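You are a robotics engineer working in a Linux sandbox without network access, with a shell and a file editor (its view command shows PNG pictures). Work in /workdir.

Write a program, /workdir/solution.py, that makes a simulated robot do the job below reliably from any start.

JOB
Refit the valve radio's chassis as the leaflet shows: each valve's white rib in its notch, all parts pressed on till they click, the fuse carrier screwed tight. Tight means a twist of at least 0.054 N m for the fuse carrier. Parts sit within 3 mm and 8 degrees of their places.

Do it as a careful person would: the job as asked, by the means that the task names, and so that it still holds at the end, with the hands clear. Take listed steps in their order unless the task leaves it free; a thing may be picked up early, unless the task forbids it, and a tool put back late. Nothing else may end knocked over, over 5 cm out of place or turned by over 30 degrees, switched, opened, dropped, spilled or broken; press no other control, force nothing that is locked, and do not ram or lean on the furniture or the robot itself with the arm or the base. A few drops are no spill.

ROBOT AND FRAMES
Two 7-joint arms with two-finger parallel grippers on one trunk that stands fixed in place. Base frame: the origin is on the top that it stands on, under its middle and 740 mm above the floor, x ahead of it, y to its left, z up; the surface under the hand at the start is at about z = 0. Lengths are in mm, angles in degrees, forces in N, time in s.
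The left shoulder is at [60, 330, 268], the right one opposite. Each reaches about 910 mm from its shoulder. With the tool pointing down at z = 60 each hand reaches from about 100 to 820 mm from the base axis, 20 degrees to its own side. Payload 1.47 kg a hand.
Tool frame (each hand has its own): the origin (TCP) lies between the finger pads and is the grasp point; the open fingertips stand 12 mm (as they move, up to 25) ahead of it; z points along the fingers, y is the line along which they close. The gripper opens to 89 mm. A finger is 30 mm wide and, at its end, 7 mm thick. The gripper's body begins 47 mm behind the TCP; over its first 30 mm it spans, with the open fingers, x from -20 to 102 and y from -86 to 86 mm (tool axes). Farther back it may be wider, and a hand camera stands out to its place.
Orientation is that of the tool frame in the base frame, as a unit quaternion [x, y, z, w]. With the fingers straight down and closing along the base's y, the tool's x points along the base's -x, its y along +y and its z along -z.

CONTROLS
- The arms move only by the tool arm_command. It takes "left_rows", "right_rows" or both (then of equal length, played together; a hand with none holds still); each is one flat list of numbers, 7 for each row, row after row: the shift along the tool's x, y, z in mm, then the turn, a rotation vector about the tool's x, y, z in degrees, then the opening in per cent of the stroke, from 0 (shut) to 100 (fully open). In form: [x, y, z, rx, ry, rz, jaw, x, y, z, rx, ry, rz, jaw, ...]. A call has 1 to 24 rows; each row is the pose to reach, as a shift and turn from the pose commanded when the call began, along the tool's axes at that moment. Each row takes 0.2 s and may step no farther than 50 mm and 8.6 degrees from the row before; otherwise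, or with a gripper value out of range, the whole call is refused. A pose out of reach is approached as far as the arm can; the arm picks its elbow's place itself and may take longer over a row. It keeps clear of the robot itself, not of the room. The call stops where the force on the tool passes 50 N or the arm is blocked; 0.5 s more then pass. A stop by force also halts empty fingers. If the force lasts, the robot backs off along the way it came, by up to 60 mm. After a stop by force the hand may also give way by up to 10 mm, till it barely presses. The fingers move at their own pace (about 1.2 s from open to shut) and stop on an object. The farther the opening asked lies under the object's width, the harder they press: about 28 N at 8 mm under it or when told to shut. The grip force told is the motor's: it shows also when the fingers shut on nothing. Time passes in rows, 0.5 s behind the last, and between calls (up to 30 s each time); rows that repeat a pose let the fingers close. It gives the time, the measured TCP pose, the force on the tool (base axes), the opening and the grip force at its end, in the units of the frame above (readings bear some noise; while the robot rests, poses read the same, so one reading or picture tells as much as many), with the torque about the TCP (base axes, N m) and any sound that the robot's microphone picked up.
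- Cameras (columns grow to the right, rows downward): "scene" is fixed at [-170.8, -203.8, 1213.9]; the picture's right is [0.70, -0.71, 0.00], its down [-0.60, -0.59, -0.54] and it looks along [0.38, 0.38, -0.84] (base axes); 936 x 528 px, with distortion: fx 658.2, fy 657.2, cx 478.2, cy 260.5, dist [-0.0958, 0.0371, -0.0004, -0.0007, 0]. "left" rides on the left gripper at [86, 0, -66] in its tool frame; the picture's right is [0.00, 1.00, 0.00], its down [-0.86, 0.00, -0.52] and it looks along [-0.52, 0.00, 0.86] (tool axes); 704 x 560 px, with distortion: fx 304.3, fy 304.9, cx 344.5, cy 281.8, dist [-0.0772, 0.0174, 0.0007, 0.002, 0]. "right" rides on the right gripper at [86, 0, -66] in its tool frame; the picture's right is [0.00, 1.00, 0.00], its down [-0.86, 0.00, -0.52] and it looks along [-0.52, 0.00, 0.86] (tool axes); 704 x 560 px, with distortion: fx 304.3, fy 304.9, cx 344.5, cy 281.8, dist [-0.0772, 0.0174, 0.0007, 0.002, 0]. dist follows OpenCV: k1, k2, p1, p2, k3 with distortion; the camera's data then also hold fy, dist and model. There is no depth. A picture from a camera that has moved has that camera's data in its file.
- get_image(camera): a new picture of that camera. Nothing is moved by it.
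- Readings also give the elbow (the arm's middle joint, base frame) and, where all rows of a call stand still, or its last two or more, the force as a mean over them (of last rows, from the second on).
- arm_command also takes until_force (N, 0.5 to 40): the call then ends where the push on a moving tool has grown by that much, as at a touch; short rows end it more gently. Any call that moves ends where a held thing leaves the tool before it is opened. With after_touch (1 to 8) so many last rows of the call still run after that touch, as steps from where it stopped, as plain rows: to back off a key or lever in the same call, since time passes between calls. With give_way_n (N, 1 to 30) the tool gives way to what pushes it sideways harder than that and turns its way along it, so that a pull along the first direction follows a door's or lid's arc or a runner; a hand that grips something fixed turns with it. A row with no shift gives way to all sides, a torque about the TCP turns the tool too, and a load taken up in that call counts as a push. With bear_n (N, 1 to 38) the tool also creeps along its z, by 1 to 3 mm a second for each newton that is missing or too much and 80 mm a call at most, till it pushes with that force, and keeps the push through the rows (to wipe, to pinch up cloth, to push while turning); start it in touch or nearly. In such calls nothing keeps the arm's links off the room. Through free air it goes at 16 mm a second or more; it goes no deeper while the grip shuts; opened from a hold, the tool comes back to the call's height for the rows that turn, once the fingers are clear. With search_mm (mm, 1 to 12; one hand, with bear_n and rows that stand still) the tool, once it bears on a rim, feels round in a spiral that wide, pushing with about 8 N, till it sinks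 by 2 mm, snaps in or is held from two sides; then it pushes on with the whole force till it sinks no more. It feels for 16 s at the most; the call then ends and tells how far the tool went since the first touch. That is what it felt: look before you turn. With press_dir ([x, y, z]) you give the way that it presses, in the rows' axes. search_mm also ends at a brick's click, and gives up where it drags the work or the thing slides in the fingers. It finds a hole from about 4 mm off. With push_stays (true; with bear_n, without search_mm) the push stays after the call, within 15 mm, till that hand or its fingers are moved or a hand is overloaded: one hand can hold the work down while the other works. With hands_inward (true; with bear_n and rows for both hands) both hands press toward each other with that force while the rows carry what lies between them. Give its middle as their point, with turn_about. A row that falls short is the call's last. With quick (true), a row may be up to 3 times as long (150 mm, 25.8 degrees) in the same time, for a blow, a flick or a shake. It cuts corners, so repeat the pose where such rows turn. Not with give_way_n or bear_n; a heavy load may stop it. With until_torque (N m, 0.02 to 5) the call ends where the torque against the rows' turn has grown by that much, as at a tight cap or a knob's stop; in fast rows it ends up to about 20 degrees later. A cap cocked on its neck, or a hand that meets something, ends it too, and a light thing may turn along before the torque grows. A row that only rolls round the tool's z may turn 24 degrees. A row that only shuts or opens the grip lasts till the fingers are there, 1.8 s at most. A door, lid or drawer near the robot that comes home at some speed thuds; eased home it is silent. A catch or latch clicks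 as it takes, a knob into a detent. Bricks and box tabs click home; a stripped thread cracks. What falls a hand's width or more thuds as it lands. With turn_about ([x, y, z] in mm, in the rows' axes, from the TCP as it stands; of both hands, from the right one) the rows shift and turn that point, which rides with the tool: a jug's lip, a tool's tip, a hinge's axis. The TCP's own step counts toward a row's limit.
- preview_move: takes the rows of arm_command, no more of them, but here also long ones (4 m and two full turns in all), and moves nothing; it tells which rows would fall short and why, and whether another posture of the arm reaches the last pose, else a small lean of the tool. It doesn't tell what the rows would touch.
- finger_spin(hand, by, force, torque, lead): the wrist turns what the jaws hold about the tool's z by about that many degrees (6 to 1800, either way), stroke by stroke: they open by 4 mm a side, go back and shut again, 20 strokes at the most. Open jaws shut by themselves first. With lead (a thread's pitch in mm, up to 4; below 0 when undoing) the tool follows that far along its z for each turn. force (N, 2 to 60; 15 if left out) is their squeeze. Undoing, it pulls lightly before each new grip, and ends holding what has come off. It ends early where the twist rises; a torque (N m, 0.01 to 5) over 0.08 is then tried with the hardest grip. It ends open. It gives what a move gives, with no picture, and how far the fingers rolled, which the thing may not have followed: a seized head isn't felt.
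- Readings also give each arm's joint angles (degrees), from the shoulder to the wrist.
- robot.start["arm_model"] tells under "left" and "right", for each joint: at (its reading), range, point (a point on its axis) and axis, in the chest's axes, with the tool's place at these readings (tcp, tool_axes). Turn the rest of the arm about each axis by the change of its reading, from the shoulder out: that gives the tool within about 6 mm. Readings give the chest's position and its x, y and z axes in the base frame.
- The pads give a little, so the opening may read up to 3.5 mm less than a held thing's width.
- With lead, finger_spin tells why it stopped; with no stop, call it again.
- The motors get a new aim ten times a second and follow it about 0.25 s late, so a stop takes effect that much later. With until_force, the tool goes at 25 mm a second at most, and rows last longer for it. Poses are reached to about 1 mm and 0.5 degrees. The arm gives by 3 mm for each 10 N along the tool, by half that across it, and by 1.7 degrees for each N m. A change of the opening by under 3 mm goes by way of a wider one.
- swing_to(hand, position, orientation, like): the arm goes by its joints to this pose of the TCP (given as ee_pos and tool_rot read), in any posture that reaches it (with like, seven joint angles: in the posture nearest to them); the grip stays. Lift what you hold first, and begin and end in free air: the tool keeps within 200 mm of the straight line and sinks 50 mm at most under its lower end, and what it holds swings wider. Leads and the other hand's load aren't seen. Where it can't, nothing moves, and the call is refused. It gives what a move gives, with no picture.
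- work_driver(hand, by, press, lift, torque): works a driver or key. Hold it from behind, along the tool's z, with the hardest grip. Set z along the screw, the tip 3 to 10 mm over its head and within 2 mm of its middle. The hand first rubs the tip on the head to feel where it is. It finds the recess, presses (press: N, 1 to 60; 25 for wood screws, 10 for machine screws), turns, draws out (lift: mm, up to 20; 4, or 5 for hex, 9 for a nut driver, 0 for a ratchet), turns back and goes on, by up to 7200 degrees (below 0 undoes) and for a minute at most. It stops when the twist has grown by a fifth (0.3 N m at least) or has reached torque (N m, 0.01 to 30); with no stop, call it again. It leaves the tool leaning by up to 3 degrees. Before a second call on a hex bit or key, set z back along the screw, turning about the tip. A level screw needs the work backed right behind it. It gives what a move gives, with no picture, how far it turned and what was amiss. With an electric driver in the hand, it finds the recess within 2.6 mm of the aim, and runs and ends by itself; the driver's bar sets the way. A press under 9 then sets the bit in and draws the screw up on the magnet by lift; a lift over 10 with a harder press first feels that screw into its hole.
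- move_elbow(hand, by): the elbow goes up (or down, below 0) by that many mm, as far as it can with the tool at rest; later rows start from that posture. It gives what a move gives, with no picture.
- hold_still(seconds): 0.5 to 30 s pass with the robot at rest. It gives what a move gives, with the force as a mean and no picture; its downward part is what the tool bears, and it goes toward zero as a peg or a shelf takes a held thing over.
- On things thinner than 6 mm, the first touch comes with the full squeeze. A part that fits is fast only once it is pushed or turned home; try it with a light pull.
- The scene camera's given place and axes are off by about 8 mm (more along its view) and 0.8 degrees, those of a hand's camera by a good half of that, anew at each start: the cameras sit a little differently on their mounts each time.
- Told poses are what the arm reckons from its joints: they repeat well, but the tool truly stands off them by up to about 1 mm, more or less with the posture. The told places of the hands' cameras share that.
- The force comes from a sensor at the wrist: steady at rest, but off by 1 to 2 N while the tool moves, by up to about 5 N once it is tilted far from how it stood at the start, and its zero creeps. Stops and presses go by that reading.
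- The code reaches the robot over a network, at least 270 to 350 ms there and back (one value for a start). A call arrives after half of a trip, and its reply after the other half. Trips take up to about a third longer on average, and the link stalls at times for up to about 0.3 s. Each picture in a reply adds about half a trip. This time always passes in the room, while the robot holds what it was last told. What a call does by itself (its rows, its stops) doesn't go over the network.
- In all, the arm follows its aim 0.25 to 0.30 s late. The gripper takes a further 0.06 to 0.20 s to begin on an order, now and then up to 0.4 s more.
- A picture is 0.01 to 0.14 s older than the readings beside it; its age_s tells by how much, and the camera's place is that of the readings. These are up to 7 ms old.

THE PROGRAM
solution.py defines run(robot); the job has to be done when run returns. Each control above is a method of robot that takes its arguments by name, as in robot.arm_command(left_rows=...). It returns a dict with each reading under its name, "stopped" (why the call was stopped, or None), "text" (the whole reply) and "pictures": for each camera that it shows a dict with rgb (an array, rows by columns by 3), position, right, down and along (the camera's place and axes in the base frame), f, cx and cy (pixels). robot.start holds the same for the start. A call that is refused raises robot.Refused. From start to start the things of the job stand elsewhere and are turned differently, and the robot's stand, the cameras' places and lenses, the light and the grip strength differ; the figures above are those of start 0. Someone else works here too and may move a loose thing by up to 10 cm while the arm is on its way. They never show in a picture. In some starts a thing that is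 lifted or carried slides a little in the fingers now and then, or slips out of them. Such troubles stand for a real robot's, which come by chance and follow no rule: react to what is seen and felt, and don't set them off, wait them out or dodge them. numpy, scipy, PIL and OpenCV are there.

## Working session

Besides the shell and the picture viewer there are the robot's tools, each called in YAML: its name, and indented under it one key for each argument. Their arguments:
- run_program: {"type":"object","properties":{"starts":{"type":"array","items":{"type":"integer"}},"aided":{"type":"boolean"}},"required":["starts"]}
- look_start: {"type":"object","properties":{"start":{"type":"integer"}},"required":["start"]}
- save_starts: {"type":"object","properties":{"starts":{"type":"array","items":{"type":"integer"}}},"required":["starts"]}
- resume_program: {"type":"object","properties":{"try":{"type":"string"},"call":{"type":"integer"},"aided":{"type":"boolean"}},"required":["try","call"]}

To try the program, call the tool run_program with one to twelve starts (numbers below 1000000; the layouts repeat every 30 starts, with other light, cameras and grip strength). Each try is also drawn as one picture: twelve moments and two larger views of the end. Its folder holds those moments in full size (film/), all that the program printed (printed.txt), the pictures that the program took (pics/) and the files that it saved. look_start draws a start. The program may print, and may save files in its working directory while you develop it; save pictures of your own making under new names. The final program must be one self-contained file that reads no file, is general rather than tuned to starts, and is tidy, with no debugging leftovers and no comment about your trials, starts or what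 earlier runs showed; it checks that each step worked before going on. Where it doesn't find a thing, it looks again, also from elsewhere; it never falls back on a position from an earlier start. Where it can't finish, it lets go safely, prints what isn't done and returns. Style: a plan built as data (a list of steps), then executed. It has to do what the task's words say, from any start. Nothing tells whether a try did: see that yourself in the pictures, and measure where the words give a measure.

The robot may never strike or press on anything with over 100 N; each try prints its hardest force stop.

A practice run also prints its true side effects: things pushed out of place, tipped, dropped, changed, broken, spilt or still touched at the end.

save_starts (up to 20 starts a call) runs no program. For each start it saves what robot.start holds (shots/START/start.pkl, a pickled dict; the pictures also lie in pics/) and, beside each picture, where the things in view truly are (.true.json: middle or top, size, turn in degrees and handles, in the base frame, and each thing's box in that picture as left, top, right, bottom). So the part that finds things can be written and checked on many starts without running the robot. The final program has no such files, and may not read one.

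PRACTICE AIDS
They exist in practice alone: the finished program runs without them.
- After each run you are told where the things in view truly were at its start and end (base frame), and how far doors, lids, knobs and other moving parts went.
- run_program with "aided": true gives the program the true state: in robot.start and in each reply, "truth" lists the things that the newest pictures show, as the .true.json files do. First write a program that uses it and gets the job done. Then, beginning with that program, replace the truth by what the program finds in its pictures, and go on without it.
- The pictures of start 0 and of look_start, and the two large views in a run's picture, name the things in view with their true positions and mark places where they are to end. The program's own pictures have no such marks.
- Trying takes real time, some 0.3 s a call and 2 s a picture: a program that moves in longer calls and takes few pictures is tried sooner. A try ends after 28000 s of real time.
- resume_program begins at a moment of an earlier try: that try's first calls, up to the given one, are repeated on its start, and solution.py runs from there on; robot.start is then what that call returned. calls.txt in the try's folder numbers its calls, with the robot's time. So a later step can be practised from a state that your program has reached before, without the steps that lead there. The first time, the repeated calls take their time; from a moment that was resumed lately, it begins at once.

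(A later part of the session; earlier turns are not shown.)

```bash
cd /workdir; cat src/k_job.py
```

```text
# ---------------------------------------------------------------- handling the parts

class Fitter:
    """Carries out the steps: picks a part up, brings it to its place, makes it fast and checks it."""

    SQUEEZE = 12        # how far under a part's width the fingers are told to close
    SLIDE = 26          # how far a part may have slid down between them
    CREDIT = 0.6        # the weight of a valve's turn as seen in the hand, against that seen on the table

    def __init__(self, robot):
        self.robot, self.arms = robot, Arms(robot)
        self.bench = Bench(self.arms)
        self.planner = Planner(self.arms, self.bench)
        self.scout = Scout(self.arms, self.bench, self.planner)
        self.hand = self.part = self.grip = self.way_up = None
        self.fast = False

    def held(self):
        return self.grip.part(self.part.kind, *self.arms.pose(self.hand))

    def hold(self, part, grip):
        """Note what the hand holds; the swings allow for its sliding."""
        self.clicked()
        self.part, self.grip, self.fast = part, grip, False
        self.arms.load[self.hand] = np.zeros((0, 4))
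        if part:
            load = grip.part(part.kind, np.zeros(3), np.eye(3))
            self.arms.load[self.hand] = np.r_[load.balls(), load.balls()[:1] - np.r_[15 * load.axes[:, 2], 0]]

    def clicked(self):
        """Whether the held part has clicked home; a pop that is not its own is that of a part beside it."""
        while self.arms.sounds:
            sound, balls = self.arms.sounds.pop(0)
            if sound == "snap":
                self.fast = self.part is not None
            elif sound == "pop" and self.fast:
                self.fast = False
            elif sound == "pop":
                self.bench.loosen(balls)
        return self.fast

    def check_grip(self):
        if self.arms.opening(self.hand) < self.arms.jaw[self.hand] + 2.5:
            name = self.part.kind.name
            self.hold(None, None)
            raise Trouble(f"the {name} has slipped out of the fingers")

    def hover(self, position, stop):
        """Swing to the stop above a tool position."""
        if not self.scout.go(self.hand, stop.joints):
            raise Trouble(f"the {self.hand} arm finds no clear way")
        self.way_up = position[2] + stop.lift[2], stop.lift

    def rise(self):
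        """Back into free air, the way the hand came down."""
        if self.way_up is not None:
            (level, lift), position = self.way_up, self.arms.aim[self.hand][0]
            self.way_up = None
            if position[2] < level - 2:
                self.arms.move(self.hand, position + lift * (level - position[2]) / lift[2], step=20)
        self.clicked()

    def let_go(self, place):
        """Open the fingers; the part counts as loose in that place till it is known to be fast."""
        self.bench.loose.append(Thing(place.kind, place.foot, place.axes, 3, 2, self.part.sense, misfits=self.part.misfits))
        opening = self.grip.width + 2 * FINGER_ROOM
        self.hold(None, None)
        self.arms.move(self.hand, jaw=opening)

    def close_in(self, thing, grip, stop):
        """Bring the open fingers round a loose part, looking at it from above and again from near."""
        arms, bench, planned = self.arms, self.bench, grip.tool(thing)
        thing.failed.append((self.hand, planned[1]))
        self.hover(planned[0], stop)
        arms.move(self.hand, jaw=grip.width + 2 * FINGER_ROOM, dwell=2)
        tips = carry_balls(hand_balls(grip.width), *planned)[len(BODY_BALLS):] @ (0, 0, 1, -1)
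        near = min(thing.prism().top - tips.min() + 8, stop.lift[2])
        for height, pace in ((near, {"step": 15, "dwell": 1}), (0, {"step": 4, "until_force": 4})):
            plain, shown = bench.look(self.hand).support(thing)
            if thing.seen != bench.looks and (height or thing not in bench.loose or plain * (1 - shown) > 0.2):
                thing.trust -= 1
                raise Trouble(f"the {thing.kind.name} is not seen where it was")
            position, axes = grip.tool(thing)
            if (length(position - planned[0]) > 12 or length(spin_of(axes.T @ planned[1])) > 20
                    or tool_gap(carry_balls(squeezed(grip.width), position, axes), bench.obstacles(but=thing)) < -1):
                thing.failed.pop()
                raise Trouble(f"things round the {thing.kind.name} are not as they were")
            if arms.move(self.hand, position + height * stop.lift / stop.lift[2], axes, **pace):
                raise Trouble(f"the hand does not get down to the {thing.kind.name}")

    def pick(self, thing, hand, grip, stop):
        """Grip a loose part and lift it."""
        arms, self.hand = self.arms, hand
        self.close_in(thing, grip, stop)
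        position = (arms.pose(hand)[0] - thing.foot) @ thing.axes
        position -= grip.axes[:, 1] * (position @ grip.axes[:, 1])
        arms.move(hand, jaw=grip.width - self.SQUEEZE)
        if not -4 < (closed := arms.opening(hand)) - grip.width < 2.5:
            arms.move(hand, jaw=grip.width + 2 * FINGER_ROOM)
            raise Trouble(f"the fingers closed to {closed} mm, not on the {thing.kind.name}")
        self.bench.loose.remove(thing)
        self.hold(thing, grip._replace(position=position))
        self.fast = True    # a part taken from its socket may pop as it comes up
        self.rise()
        self.fast = False
        self.check_grip()

    def bring(self, target, stop):
        """Carry the held part over a target and look at that."""
        self.hover(self.grip.tool(target)[0], stop)
        self.check_grip()
        return self.bench.look(self.hand, self.held())

    def lower(self, target, entry):
        """Let the held part down on a target till it touches."""
        position, axes = self.grip.tool(target)
        stopped = (self.arms.move(self.hand, position + (entry + 4) * UP, axes, step=5, until_force=4)
                   or self.arms.move(self.hand, position - 18 * UP, axes, step=2.5, until_force=4))
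        self.check_grip()
        if stopped == FELL_SHORT or self.short_of(target) > entry + self.SLIDE:
            raise Trouble(f"the {target.kind.name} does not get down to its place")

    def short_of(self, target):
        return self.held().foot[2] - target.foot[2]

    def set_down(self, near):
        """Put the held part on a free spot that the given hand reaches well, or else back where it was."""
        part = self.part
        spots = [spot for spot in self.planner.spots(self.hand, near) if length(spot - part.foot) > 40]
        for spot in spots[:12] + [part.foot * (1, 1, 0)] + self.planner.spots(self.hand, self.hand)[:12]:
            way = self.planner.resting(self.hand, self.grip, part.kind, spot)
            if way is None or not self.scout.go(self.hand, way[1].joints):
                continue
            target = way[0]
            self.bring(*way)
            if self.planner.clearance(self.grip.turned([0]), target, UP[None]) > 0:
                self.lower(target, 4)
                self.let_go(target)
                self.rise()
                self.bench.look(self.hand)
                return
        raise Trouble(f"there is no free spot for the {part.kind.name}")

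    def turn_over(self, thing, near):
        """Lay down a part that seems to stand on its head, so that its other end counts as the top."""
        way = self.planner.fetching(thing, None, RAISING, self.scout.busy, grips=laying_grips)
        if not way and thing.foot[2] > 5 and (way := self.planner.shifting(thing, self.scout.busy)):
            self.pick(thing, *way)
            return self.set_down(near)
        thing.misfits.clear()
        if way:
            self.pick(thing, *way)
            upright, self.grip, thing.sense = self.grip, self.grip.reversed(thing.kind), np.inf
            try:
                self.set_down(near)
            finally:
                self.grip = self.part and upright

    def fit(self, step, turned, stop):
        """Bring the held part over its place and make it fast there."""
        bench, yaw = self.bench, bearing(turned.axes[:, 0]) - self.bench.chassis.yaw
        sighting = self.bring(turned, stop)
        if sighting.chassis_due > 100 and not sighting.chassis_found:
            self.rise()
            self.scout.find_chassis([])
            raise Trouble("the chassis was not seen where it had been")
        target = Thing(step.kind, sighting.as_told(bench.chassis.place(step.seat)), turn(2, bench.chassis.yaw + yaw))
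        self.grip = self.grip.turned(-self.CREDIT * sighting.twisted)
        if sighting.twisted and self.planner.clearance(self.grip.turned([0]), target, UP[None]) < 0:
            raise Trouble(f"the {step.kind.name} has turned in the fingers")
        self.part.misfits.append(step)      # till it proves to fit
        self.lower(target, step.kind.entry)
        if not step.finish(self, target):
            return self.rise()
        bench.loose = [thing for thing in bench.loose if not thing.overlaps(target)]
        bench.fitted.append(step)
        bench.lost = None
        self.rise()
        bench.look(self.hand)

    def feel(self, force):
        """Bear down, feeling round for the socket."""
        down = -self.arms.aim[self.hand][1][2]
        self.arms.move(self.hand, dwell=3, bear_n=force, press_dir=down.tolist(), search_mm=3)
        self.check_grip()

    def press(self, target):
        """Work a part into its socket till it clicks, and let go."""
        touch = self.short_of(target)
        for force in (8, 10) if target.kind.keyed else (8, 10, 12):
            if not self.clicked():
                self.feel(force)
        if self.clicked():
            self.let_go(target)
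        elif target.kind.keyed or self.short_of(target) > max(touch - 3, 3) or not self.press_top(target):
            raise Trouble(f"the {target.kind.name} does not click home")
        return True

    def press_top(self, target):
        """Let go of a part that sticks in its socket and push on its top with shut fingers; tells whether it clicked."""
        arms, hand, way_up = self.arms, self.hand, self.way_up
        tips = carry_balls(hand_balls(0), np.zeros(3), arms.aim[hand][1])
        tip = tips[tips[:, 2] < tips[:, 2].min() + 1].mean(0)
        top = target.foot + (target.kind.height + tip[3]) * UP - tip[:3]
        self.let_go(target)
        self.rise()
        self.way_up = way_up
        arms.move(hand, jaw=0)
        arms.move(hand, top + (target.kind.entry + 3) * UP, step=5, until_force=4)
        for force in (12, 22):
            arms.move(hand, top - 10 * UP, step=1.5, until_force=force)
            if any(sound == "snap" for sound, _ in arms.sounds):
                return True
        return False

    def cover(self, target):
        """Slip a can over a valve and let go if it clicks; each can clicks in just one of the places."""
        fitted = len(self.bench.fitted)
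        for force in (6, 8, 8):
            if not self.clicked() and self.short_of(target) > 2.5:
                self.feel(force)
        if not self.clicked() and self.short_of(target) <= 2.5:
            self.arms.move(self.hand, self.arms.aim[self.hand][0] - 6 * UP, step=1.5, until_force=7)
        clicked = self.clicked()
        if len(self.bench.fitted) < fitted:
            raise Trouble("the valve under the can has come loose")
        if clicked:
            self.let_go(target)
        elif self.short_of(target) > 2.5:
            raise Trouble(f"the {target.kind.name} does not go down over its valve")
        return clicked

    def screw(self, target):
        """Drop the carrier into its holder and turn it till it is tight."""
        arms, hand = self.arms, self.hand
        for force in (6, 6):
            if self.short_of(target) > 4.5:
                self.feel(force)
        if self.short_of(target) > 4.5:
            raise Trouble(f"the {target.kind.name} does not enter its holder")
        tight = False
        for _ in range(4):
            arms.note(hand, self.robot.finger_spin(hand=hand, by=360, force=22, torque=0.09, lead=1.0))
            arms.aim[hand] = arms.pose(hand)
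            tight = "rose to the torque" in arms.reply["text"]
            if tight or arms.reply["stopped"]:
                break
        self.let_go(target)
        if not tight:
            raise Trouble(f"the {target.kind.name} does not get tight")
        return True

    def fetch(self, places):
        """Get a part for one of these like places into a hand that can fit it, or do one thing toward that."""
        planner, kind = self.planner, places[0].kind
        stock = self.scout.find(kind, len(places))
        if not stock:
            raise Trouble(f"no {kind.name} is to be seen")
        for thing in stock:
            if all(step in thing.misfits for step in places):
                if thing.sense and thing.standing and not kind.keyed:
                    return self.turn_over(thing, self.nearer(places[0]))
                thing.misfits.clear()
        pitches = (0,) if places[0].finish is Fitter.screw else PITCHES

        def target(thing):
            return self.bench.seated(next((step for step in places if step not in thing.misfits), places[0]))

        def direct(thing):
            return thing.standing and planner.fetching(thing, target(thing), pitches, self.scout.busy)

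        def shifting(thing):
            return planner.shifting(thing, self.scout.busy)

        for thing in stock:
            if thing.standing and (not kind.keyed or self.scout.find_rib(thing)) and (way := direct(thing)):
                return self.pick(thing, *way)
        first = stock[0]
        if first not in self.bench.loose:
            return None
        for group in (lambda: planner.hindrances(target(first).middle, 110, first, lambda: direct(first)) * self.oriented(first),
                      lambda: stock, lambda: planner.hindrances(first.middle, 200, first, lambda: shifting(first))):
            for thing in group():
                if way := shifting(thing):
                    self.pick(thing, *way)
                    return self.set_down(self.nearer(places[0]))
        raise Trouble(f"no hand can get at the {kind.name}")

    def nearer(self, step):
        return min(HANDS, key=lambda hand: length(self.bench.chassis.place(step.seat) - SHOULDER[hand]))

    def advance(self, places):
        """One go at filling one of these like places."""
        if self.part:
            self.set_down(self.nearer(places[0]))
        self.fetch(places)
        for step in places:
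            if self.part and step not in self.part.misfits:
                way = self.planner.putting(self.hand, self.grip, self.bench.seated(step), like_turns(step.kind))
                if way:
                    self.fit(step, *way)

    def wind_up(self):
        """Put down what is still held and take both hands away."""
        self.rise()
        if self.part:
            self.set_down(self.hand)
        for hand in HANDS:
            self.scout.park(hand)
```

```bash
cd /workdir; cat src/i_plan.py src/j_scout.py src/x_plan.py
```

```text
# ---------------------------------------------------------------- choosing grips and postures

FINGER_ROOM = 5.0
PITCHES = (0, 15, 30, 45)
RAISING = (38, 45, 30, 53, 60)      # the leans from its axis at which a lying part can be stood up
Stop = namedtuple("Stop", "cost joints lift")


class Grip(namedtuple("Grip", "position axes width")):
    """The tool in a part's frame, and the part's width between the pads; one grip or an array of them."""

    def tool(self, thing):
        return thing.foot + self.position @ thing.axes.T, thing.axes @ self.axes

    def part(self, kind, position, axes):
        own = axes @ self.axes.T
        return Thing(kind, position - own @ self.position, own)

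    def single(self, index):
        return Grip(self.position[index], self.axes[index], self.width)

    def reversed(self, kind):
        """The same grip, with the part's ends exchanged."""
        return Grip(turn(0, 180) @ self.position + kind.height * UP, turn(0, 180) @ self.axes, self.width)

    def turned(self, yaws):
        """The same grip at other places round the part's axis."""
        return Grip(turn(2, yaws) @ self.position, turn(2, yaws) @ self.axes, self.width)


def like_turns(kind):
    """The turns about its axis that leave a part the same."""
    return np.arange(0, 360, 360 / (kind.symmetry or 24))


def pad_contact(kind, grip):
    """For each grip, how many millimetres of the part's widest stretch lie between the pads."""
    x, _, z = np.moveaxis((np.outer(kind.waist(), UP) - grip.position[:, None]) @ grip.axes, -1, 0)
    return ((abs(x) < 14.5) & (z > -12) & (z < fingertip(grip.width) - 1)).sum(-1)


def can_stand(grip):
    """Whether the gripper stays off the table when the part is stood on it."""
    heights = carry_balls(hand_balls(grip.width), grip.position, grip.axes) @ (0, 0, 1, -1)
    return (heights[..., :len(BODY_BALLS)].min(-1) > 7) & (heights.min(-1) > 2.5) & (grip.axes[..., 2, 2] < -0.4)


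def standing_grips(thing, pitch, tight):
    """Arrays of grips that lean by this much from a part's axis; for a tight spot also high and off-centre ones."""
    kind = thing.kind
    sides = [(np.arange(0, 360, 15), kind.radius)]
    if kind.breadth:
        sides = [((90, 270), kind.radius), ((0, 180), kind.breadth)]
    floors = {kind.floor, max(kind.floor, kind.waist()[-1] - 12)} if tight else {kind.floor}
    for (yaws, half), lean in itertools.product(sides, {pitch, -pitch}):
        yaw, floor, shift = np.array(list(itertools.product(yaws, floors, (0, -8, 8) if tight else (0,))), float).T
        axes = tool_axes(yaw, lean)
        height = floor + 10.3 * math.cos(math.radians(pitch)) + 15 * math.sin(math.radians(pitch))
        grip = Grip(np.outer(height, UP) + shift[:, None] * turn(2, yaw)[..., 0] - 14 * axes[..., 2], axes, 2 * half)
        sound = (pad_contact(kind, grip) > 6) & can_stand(grip)
        if sound.any():
            yield grip.single(sound)


def lying_grips(thing, pitch, tight):
    """The grips across a lying part that lean by this much from its axis; the plumb ones can only move it."""
    kind, width = thing.kind, 2 * (thing.kind.breadth or thing.kind.radius)
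    heights = np.arange(kind.waist()[0], kind.waist()[-1] + 5, 4)
    height, side, rise = np.array(list(itertools.product(heights, (1, -1), (0, 4, 8) if tight else (0,)))).T
    axes = tool_axes(bearing(thing.axes[:, 2]) + 90 - 90 * side, side * (90 - pitch))
    positions = thing.foot + np.outer(height, thing.axes[:, 2]) - (fingertip(width) - 11) * axes[..., 2]
    tips = carry_balls(hand_balls(width)[len(BODY_BALLS):], positions, axes) @ (0, 0, 1, -1)
    positions[:, 2] += rise + np.maximum(thing.middle[2] - kind.radius + 3 - tips.min(-1), 0)
    grip = Grip((positions - thing.foot) @ thing.axes, thing.axes.T @ axes, width)
    contact = pad_contact(kind, grip) * (can_stand(grip) | (pitch > 70))
    sound = contact > (5 if tight else max(5, 0.7 * contact.max()))
    if sound.any():
        yield grip.single(sound)


def laying_grips(thing, pitch, tight):
    """The grips on a standing part with which it can be laid down."""
    laid = lying(thing.kind, thing.kind.radius * UP, 0)
    for grip in lying_grips(laid, pitch, tight):
        room = tool_gap(carry_balls(squeezed(grip.width), *grip.tool(laid)), [level_prism(0)])
        if room.max() > 1.5:
            yield grip.single(room.argmax()).turned(like_turns(thing.kind))


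def squeezed(width):
    """Balls that cover the gripper while it closes on this width and opens again."""
    return np.r_[hand_balls(width + 2 * FINGER_ROOM), hand_balls(width)[len(BODY_BALLS):]]


class Planner:
    """Finds how a hand can get to a part and to the part's place, while the other hand is parked."""

    def __init__(self, arms, bench):
        self.arms, self.bench = arms, bench

    def parkings(self, hand):
        """Clear postures with the hand high up, those farthest from the other arm first."""
        joints = np.array([(q1, q2, 0, q4, 0, 180 - q2 - q4, self.arms.joints(hand)[6].clip(-100, 100))
                           for q1 in range(-75, 31, 15) for q2, q4 in ((-20, 110), (-30, 125))], float)
        spare = self.arms.gaps(hand, joints, self.bench.airspace(), hand_balls(FULL_OPENING), self.arms.balls(OTHER[hand])[:8])
        return joints[spare[:, 0] > min(30, spare[:, 0].max() - 1)]

    def parked(self, hand):
        return self.arms.balls(hand, self.parkings(hand)[0])

    def clearance(self, grip, thing, ways):
        """The gripper's least room on its way out from a part in these directions; none if the part would catch."""
        obstacles, steps = self.bench.obstacles(but=thing), np.array([0, 12, 25, 45, 70, 100])
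        obstacles = [each for each in obstacles if prism_gaps(np.r_[thing.middle, 0], [each]) < 300]
        shifts = np.pad(steps[:, None] * ways[..., None, :], ((0, 0), (0, 0), (0, 1)))[:, :, None]
        balls = carry_balls(squeezed(grip.width), *grip.tool(thing))
        room = tool_gap(balls, obstacles)
        free = room > 0
        room[free] = tool_gap(balls[free, None] + shifts[free], obstacles).min(-1)
        part = prism_gaps(thing.balls() + shifts, obstacles).min(-1)
        return np.where(part.min(-1) >= np.minimum(part[:, 0] - 0.5, 1), room, -1)

    def stops(self, hand, grip, thing, tight=False):
        """For each grip on a part there: the cost, the posture in the free air above it, and the way up to that."""
        (positions, axes), gripper, others = grip.tool(thing), squeezed(grip.width), self.parked(OTHER[hand])
        costs, joints, lifts = np.full(len(axes), np.inf), np.zeros((len(axes), 7)), np.zeros((len(axes), 3))
        ways = [UP + slant * np.cross(axes[:, :, 1], UP) for slant in ((0, 0.6, -0.6) if tight else (0,))]
        rooms = np.array([self.clearance(grip, thing, way).clip(None, 8) for way in ways])
        room, ways = rooms.max(0), np.array(ways)[rooms.argmax(0), np.arange(len(axes))]
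        free = np.argsort(-room, kind="stable")[:min((room > 1.5).sum(), 48)]
        if len(free):
            balls = carry_balls(gripper, positions[free], axes[free])
            balls = np.concatenate([balls, np.tile(thing.balls(), (len(free), 1, 1))], 1)
            rises = np.arange(12, 200, 12.0)[:, None, None] * ways[free]
            high = tool_gap(balls + np.pad(rises, ((0, 0), (0, 0), (0, 1)))[:, :, None], self.bench.skyline()) > 24
            lifts[free] = rises[np.where(high.any(0), high.argmax(0), -1), np.arange(len(free))]
            joints[free], costs[free] = self.arms.settle(
                hand, positions[free] + lifts[free], axes[free], self.bench.airspace(), gripper, others,
                room=2, ranks=range(0, 60, 4) if tight else (0, 3, 7, 12, 20))
            free = free[np.isfinite(costs[free])]
        if len(free):
            way = glide(hand, joints[free], -lifts[free], 3)
            spare = self.arms.gaps(hand, np.nan_to_num(way), self.bench.obstacles(but=thing), gripper, others).min(1)
            good = np.isfinite(way).all((1, 2)) & (spare >= (1, 20, 35)).all(-1)
            strain = abs(way[:, -1] - joints[free]).max(-1) / 4 + np.maximum(posture_cost(way[:, -1]) - 30, 0)
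            costs[free] += np.where(good, strain + 4 * (8 - room[free]), np.inf)
        return Stop(costs, joints, lifts)

    def fetching(self, thing, target, pitches, busy, tight=False, grips=None):
        """The hand, grip and stop to pick a part with, so that it can go on to a target (None: anywhere)."""
        best, grips = (np.inf, None), grips or (standing_grips if thing.standing else lying_grips)
        for pitch, hand in itertools.product(pitches, sorted(HANDS, key=lambda hand: hand != busy)):
            extra = 1.5 * abs(pitch - pitches[0]) + 20 * (hand != busy)
            reach = max(length(each.middle - SHOULDER[hand]) for each in (thing, target or thing))
            for grip in grips(thing, pitch, tight) if extra + 20 < best[0] and reach < 900 else ():
                stops = self.stops(hand, grip, thing, tight)
                costs = stops.cost + extra + self.dislike(hand, grip, thing)
                if target and costs.min() < best[0]:
                    costs = costs + self.onward(hand, grip, target, np.isfinite(costs))
                index = costs.argmin()
                if costs[index] < best[0]:
                    best = costs[index], (hand, grip.single(index), Stop(*(each[index] for each in stops)))
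        return best[1]

    def shifting(self, thing, busy):
        """Any way to pick a part up, in order to put it elsewhere."""
        choices = ((PITCHES, False), ((0, 8, 15, 23, 30, 38, 45, 60), True))
        if not thing.standing:
            choices = ((RAISING, False), ((90, 75, 105), False), (RAISING, True), ((90, 75, 105, 120), True))
        return next(filter(None, (self.fetching(thing, None, pitches, busy, tight) for pitches, tight in choices)), None)

    def hindrances(self, place, reach, spared, possible):
        """The loose parts round a place without which something would be possible."""
        loose = self.bench.loose
        near = sorted((other for other in loose if other is not spared and other.kind is not BLOCK
                       and length(other.middle - place) < reach), key=lambda other: length(other.middle - place))

        def frees(group):
            self.bench.loose = [other for other in loose if other not in group]
            freed = possible()
            self.bench.loose = loose
            return freed

        groups = [[other] for other in near[:4]] + [near[:count] for count in range(2, len(near) + 1)]
        return next(filter(frees, groups))[::-1] if near and frees(near) else []

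    @staticmethod
    def dislike(hand, grip, thing):
        """The cost of grips like those that have failed, and of those that hide a rib from the camera."""
        costs = np.zeros(len(grip.axes))
        for failed_hand, failed_axes in thing.failed:
            alike = np.einsum("nij,ij->n", grip.tool(thing)[1], failed_axes) > 2.75
            costs += alike * (80 if failed_hand == hand else 40)
        eyes = grip.position + grip.axes @ CAMERA
        blind = (abs(bearing(eyes)) > 35) | (eyes[:, 0] < 0.25 * eyes[:, 2])
        return costs + (thing.kind.keyed and thing.standing) * (70 * blind + 0.4 * abs(bearing(eyes)).clip(0, 50))

    def onward(self, hand, grip, target, wanted):
        """For each wanted grip the cost of putting the part on the target, in the best of its like turns."""
        costs, wanted = np.full(len(wanted), np.inf), np.flatnonzero(wanted)
        if target.kind.keyed:
            costs[wanted] = self.stops(hand, grip.single(wanted), target).cost
        else:
            costs[wanted] = self.stops(hand, grip.single(wanted[0]).turned(like_turns(target.kind)), target).cost.min()
        return costs

    def putting(self, hand, grip, target, yaws):
        """The target in the best of these turns, and the stop above it; None where there is no way."""
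        stops = self.stops(hand, grip.turned(yaws), target)
        index = stops.cost.argmin()
        if not np.isfinite(stops.cost[index]):
            return None
        return Thing(target.kind, target.foot, target.axes @ turn(2, yaws[index])), Stop(*(each[index] for each in stops))

    def resting(self, hand, grip, kind, spot):
        """How to stand a held part on a spot or, where its grip forbids that, to lay it so that it can be stood up.

        A valve is best stood with its rib toward the robot; one whose rib was not seen is so turned round.
        """
        if can_stand(grip):
            target = Thing(kind, spot, np.eye(3))
            return (kind.keyed and self.putting(hand, grip, target, np.arange(120, 241, 15))
                    or self.putting(hand, grip, target, np.arange(0, 360, 15)))
        for heading in bearing(SHOULDER[hand] - spot) + np.array([90, -90, 45, -45, 0, 135, -135, 180]):
            target = lying(kind, spot + kind.radius * UP, heading)
            if self.fetching(target, None, RAISING[:3], hand) and (way := self.putting(hand, grip, target, like_turns(kind))):
                return way
        return None

    def spots(self, hand, near):
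        """Free spots on the table that a hand can reach, the roomiest and handiest first."""
        bench = self.bench
        cells = bench.cells * (1, 1, 0)
        room = np.minimum(prism_gaps(np.c_[cells + UP, 0 * bench.covered], bench.obstacles()),
                          prism_gaps(np.c_[cells + 100 * UP, 0 * bench.covered], bench.room()) - 60)
        reach = np.array([length((cells - SHOULDER[each])[:, :2]) for each in (hand, near)])
        usable = (bench.on_table(cells, 90) & (cells[:, 1] > bench.leaflet[1] - 390) & (bench.covered > 0.5)
                  & (room > 42) & ((reach > 170) & (reach < 760)).all(0))
        worth = np.minimum(room, 110) - 0.4 * np.maximum(abs(reach - 430) - 140, 0).sum(0) - 0.05 * bench.off_chassis(cells)
        chosen = []
        for cell in cells[usable][np.argsort(-worth[usable])]:
            if all(length(cell - other) > 50 for other in chosen):
                chosen.append(cell)
        return chosen


# ---------------------------------------------------------------- looking round

class Scout:
    """Takes the hands' cameras to where they show what is still unknown."""

    def __init__(self, arms, bench, planner):
        self.arms, self.bench, self.planner = arms, bench, planner
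        self.random = np.random.default_rng(0)
        self.busy, self.searches = None, Counter()
        self.first_views = {camera: bench.view(camera, arms.reply["pictures"]) for camera in ("scene", *HANDS)}
        self.sights = {hand: arms.pose(hand)[1].T @ self.first_views[hand].axes for hand in HANDS}

    def park(self, hand):
        airspace = self.bench.airspace()
        if not any(self.arms.swing(hand, joints, airspace) for joints in self.planner.parkings(hand)[:4]):
            raise Trouble(f"the {hand} arm cannot get out of the way")

    def go(self, hand, joints, scatter=24):
        """Swing an arm into a posture, with the other one parked; tells whether there was a way."""
        if self.busy != hand:
            self.park(OTHER[hand])
            self.busy = hand
        return self.arms.swing(hand, joints, self.bench.airspace(), scatter)

    def visit(self, targets, worth, distances, hands=HANDS):
        """Bring a camera to the most rewarding of some poses that face the targets; returns its hand."""
        options, count = [], 70
        for hand in hands:
            sight = self.sights[hand]
            axes = tool_axes(self.random.uniform(0, 360, count), self.random.choice((-30, -15, 0, 0, 15, 30), count))
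            rays = axes @ sight @ unit(np.array([0, -0.25, 1]))
            eyes = self.random.choice(targets, count) - rays * self.random.uniform(*distances, (count, 1))
            positions = eyes - axes @ CAMERA
            joints, costs = self.arms.settle(hand, positions, axes, self.bench.airspace() + self.bench.walls(25),
                                             hand_balls(self.arms.opening(hand)), self.planner.parked(OTHER[hand]))
            ahead = positions[:, 0] > np.where(positions[:, 1] * SHOULDER[hand][1] < 0, 120, 60)
            for i in np.flatnonzero((costs < 130) & ahead & (off_shoulder(hand, positions) > 150)):
                gain = worth(hand, eyes[i], axes[i] @ sight, self.arms.balls(hand, joints[i]))
                options.append((gain / (80 + costs[i] + 30 * (hand != self.busy)), hand, joints[i]))
        for gain, hand, joints in sorted(options, key=lambda option: -option[0])[:5]:
            if gain > 0 and self.go(hand, joints, scatter=0):
                return hand
        return None

    def find_chassis(self, views):
        """Look over the table from high up till the chassis and the leaflet are found."""
        bench, unseen = self.bench, np.ones(len(self.bench.cells), bool)

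        def worth(_, eye, axes, own):
            return (bench.clarity(eye, axes, bench.cells[unseen], own) > 0.35).sum()

        for attempt in range(10):
            hand = self.visit(bench.cells[unseen], worth, (470, 600))
            if hand:
                views.append(bench.view(hand))
                unseen &= bench.clarity(*views[-1].told, bench.cells, self.arms.balls(hand)) < 0.35
            if attempt >= 2 and bench.locate(views):
                return
            unseen |= unseen.mean() < 0.2
        raise Trouble("the chassis or its leaflet is nowhere to be seen")

    def calibrate(self, hand):
        """Pictures of the chassis with the hand turned all ways, which tell how its camera sits."""
        points, yaws, views = self.bench.chassis.place(self.bench.chassis.points[::6]), [], []

        def worth(_, eye, axes, own):
            novelty = min([80, *abs(wrap(np.array(yaws) - bearing(axes[:, 0])))]) + 5
            return novelty * self.bench.clarity(eye, axes, points, own).clip(0, 1).sum()

        for _ in range(4):
            if self.visit(points, worth, (250, 400), [hand]) or self.visit(points, worth, (400, 560), [hand]):
                views.append(self.bench.look(hand).view)
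                yaws.append(bearing(views[-1].axes[:, 0]))
        return views

    def sweep(self, clarity, done=lambda: False, views=None):
        """Look at the table till all of it has been seen this clearly, or till the search is done."""
        bench = self.bench
        for _ in range(16):
            beyond = (0, 0 if bench.edge_found else 120, 0)
            wanted = (bench.on_table(bench.cells - beyond, 15) & (bench.covered < clarity)
                      & (prism_gaps(np.c_[bench.cells, 0 * bench.covered], bench.room()[:-2] + bench.screens()) > 10))
            cells = bench.cells[wanted]

            def worth(_, eye, axes, own):
                return (bench.clarity(eye, axes, cells, own) > clarity).sum() - 2

            hand = not done() and len(cells) and self.visit(cells, worth, (170 / clarity, 230 / clarity))
            if not hand:
                return
            view = bench.look(hand).view
            if views is not None:
                views.append(view)
                bench.measure_edges(views)

    def survey(self):
        views = list(self.first_views.values())
        self.find_chassis(views)
        self.bench.measure_edges(views)
        for hand in sorted(HANDS, key=lambda hand: length(self.bench.chassis.place((0, 0, 0)) - SHOULDER[hand])):
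            views += self.calibrate(hand)
        self.bench.measure_edges(views)
        self.sweep(0.58, views=views)

    def find(self, kind, count):
        """So many loose parts of a kind; where fewer are known, the table is searched anew, and closer."""
        def enough():
            return len(self.bench.stock(kind)) >= count

        for clarity in (0.58, 0.8, 1.0):
            if not enough() and self.searches[kind, clarity] < 3:
                self.bench.lost, self.bench.covered[:] = kind, 0
                self.sweep(clarity, done=enough)
                self.searches[kind, clarity] += not enough()
        return self.bench.stock(kind)[:count]

    def find_rib(self, valve):
        """Look at a standing valve from round about till its rib shows; tells whether it did."""
        outward = circle(1, 0, 36)
        for _ in range(7):
            if valve not in self.bench.loose or rib_bearing(valve.stripes) is not None:
                break
            points, others = valve.foot + 15 * outward + 4 * UP, self.bench.obstacles(but=valve)
            unseen = 0.02 + (valve.stripes[1, ::5] < 0.1) * (1 + 9 * (valve.stripes[0] > 0.5 * valve.stripes[1] + 1e-3)[::5])

            def worth(_, eye, axes, own):
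                facing = (unit(eye - points) * outward).sum(-1) * 304 / length(eye - points)
                shown = (self.bench.clarity(eye, axes, points, own) > 0) & ~hidden(eye, points, others)
                return (unseen * shown * (facing > 0.5) * facing).sum()

            hand = self.visit([valve.foot + 25 * UP], worth, (200, 280))
            if hand:
                self.bench.look(hand)
        return rib_bearing(valve.stripes) is not None


# ---------------------------------------------------------------- the plan

# A step: the kind of part, the place of its foot in the chassis' frame, and how it is made fast.
Step = namedtuple("Step", "kind seat finish")
PLAN = [
    Step(KNOB, (5, -80, 47.6), Fitter.press),
    Step(KNOB, (69, -80, 47.6), Fitter.press),
    Step(KNOB, (133, -80, 47.6), Fitter.press),
    Step(COILS[0], (-58, -62, 45), Fitter.press),
    Step(COILS[1], (-103, -62, 45), Fitter.press),
    Step(COILS[2], (-148, -62, 45), Fitter.press),
    Step(FUSE, (146, 76, 85), Fitter.screw),
    Step(LINK, (109, 76, 82), Fitter.press),
    Step(CAPACITOR, (-12, 75, 45), Fitter.press),
    Step(CAPACITOR, (45, 75, 45), Fitter.press),
    Step(FILTER, (-75, 12, 45), Fitter.press),
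    Step(FILTER, (45, 12, 45), Fitter.press),
    Step(BLUE, (105, 12, 45), Fitter.press),
    Step(GOLD, (-15, 12, 45), Fitter.press),
    Step(RED, (-135, 12, 45), Fitter.press),
    Step(SILVER, (-72, 75, 45), Fitter.press),
    Step(BLACK, (-135, 75, 45), Fitter.press),
    Step(CAN, (-135, 12, 45), Fitter.cover),
    Step(CAN, (-15, 12, 45), Fitter.cover),
    Step(CAN, (105, 12, 45), Fitter.cover),
]
PATIENCE = 14       # goes in a row that fit no further part, before the job is given up


def open_steps(fitter):
    return [step for step in PLAN if step not in fitter.bench.fitted]


def attempt(fitter, action, *arguments):
    """Run an action; after a trouble, tell of it and bring the hand back up."""
    try:
        action(*arguments)
        return True
    except (Trouble, fitter.robot.Refused) as trouble:
        print("trouble:", trouble)
        fitter.rise()
        return False


def execute(fitter):
    """Work through the plan in its order; places for like parts are filled in any order."""
    goes, fewest = 0, len(PLAN)
    while goes < PATIENCE and (steps := open_steps(fitter)):
        attempt(fitter, fitter.advance, [step for step in steps if step.kind is steps[0].kind])
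        left = len(open_steps(fitter))
        goes, fewest = 0 if left < fewest else goes + 1, min(left, fewest)


def run(robot):
    fitter = Fitter(robot)
    if any(attempt(fitter, fitter.scout.survey) for _ in range(3)):
        execute(fitter)
    any(attempt(fitter, fitter.wind_up) for _ in range(3))
    for step in open_steps(fitter):
        print(f"not done: the {step.kind.name} at {step.seat[:2]} on the chassis")
    print(f"{len(fitter.bench.fitted)} of {len(PLAN)} parts are fitted")
```

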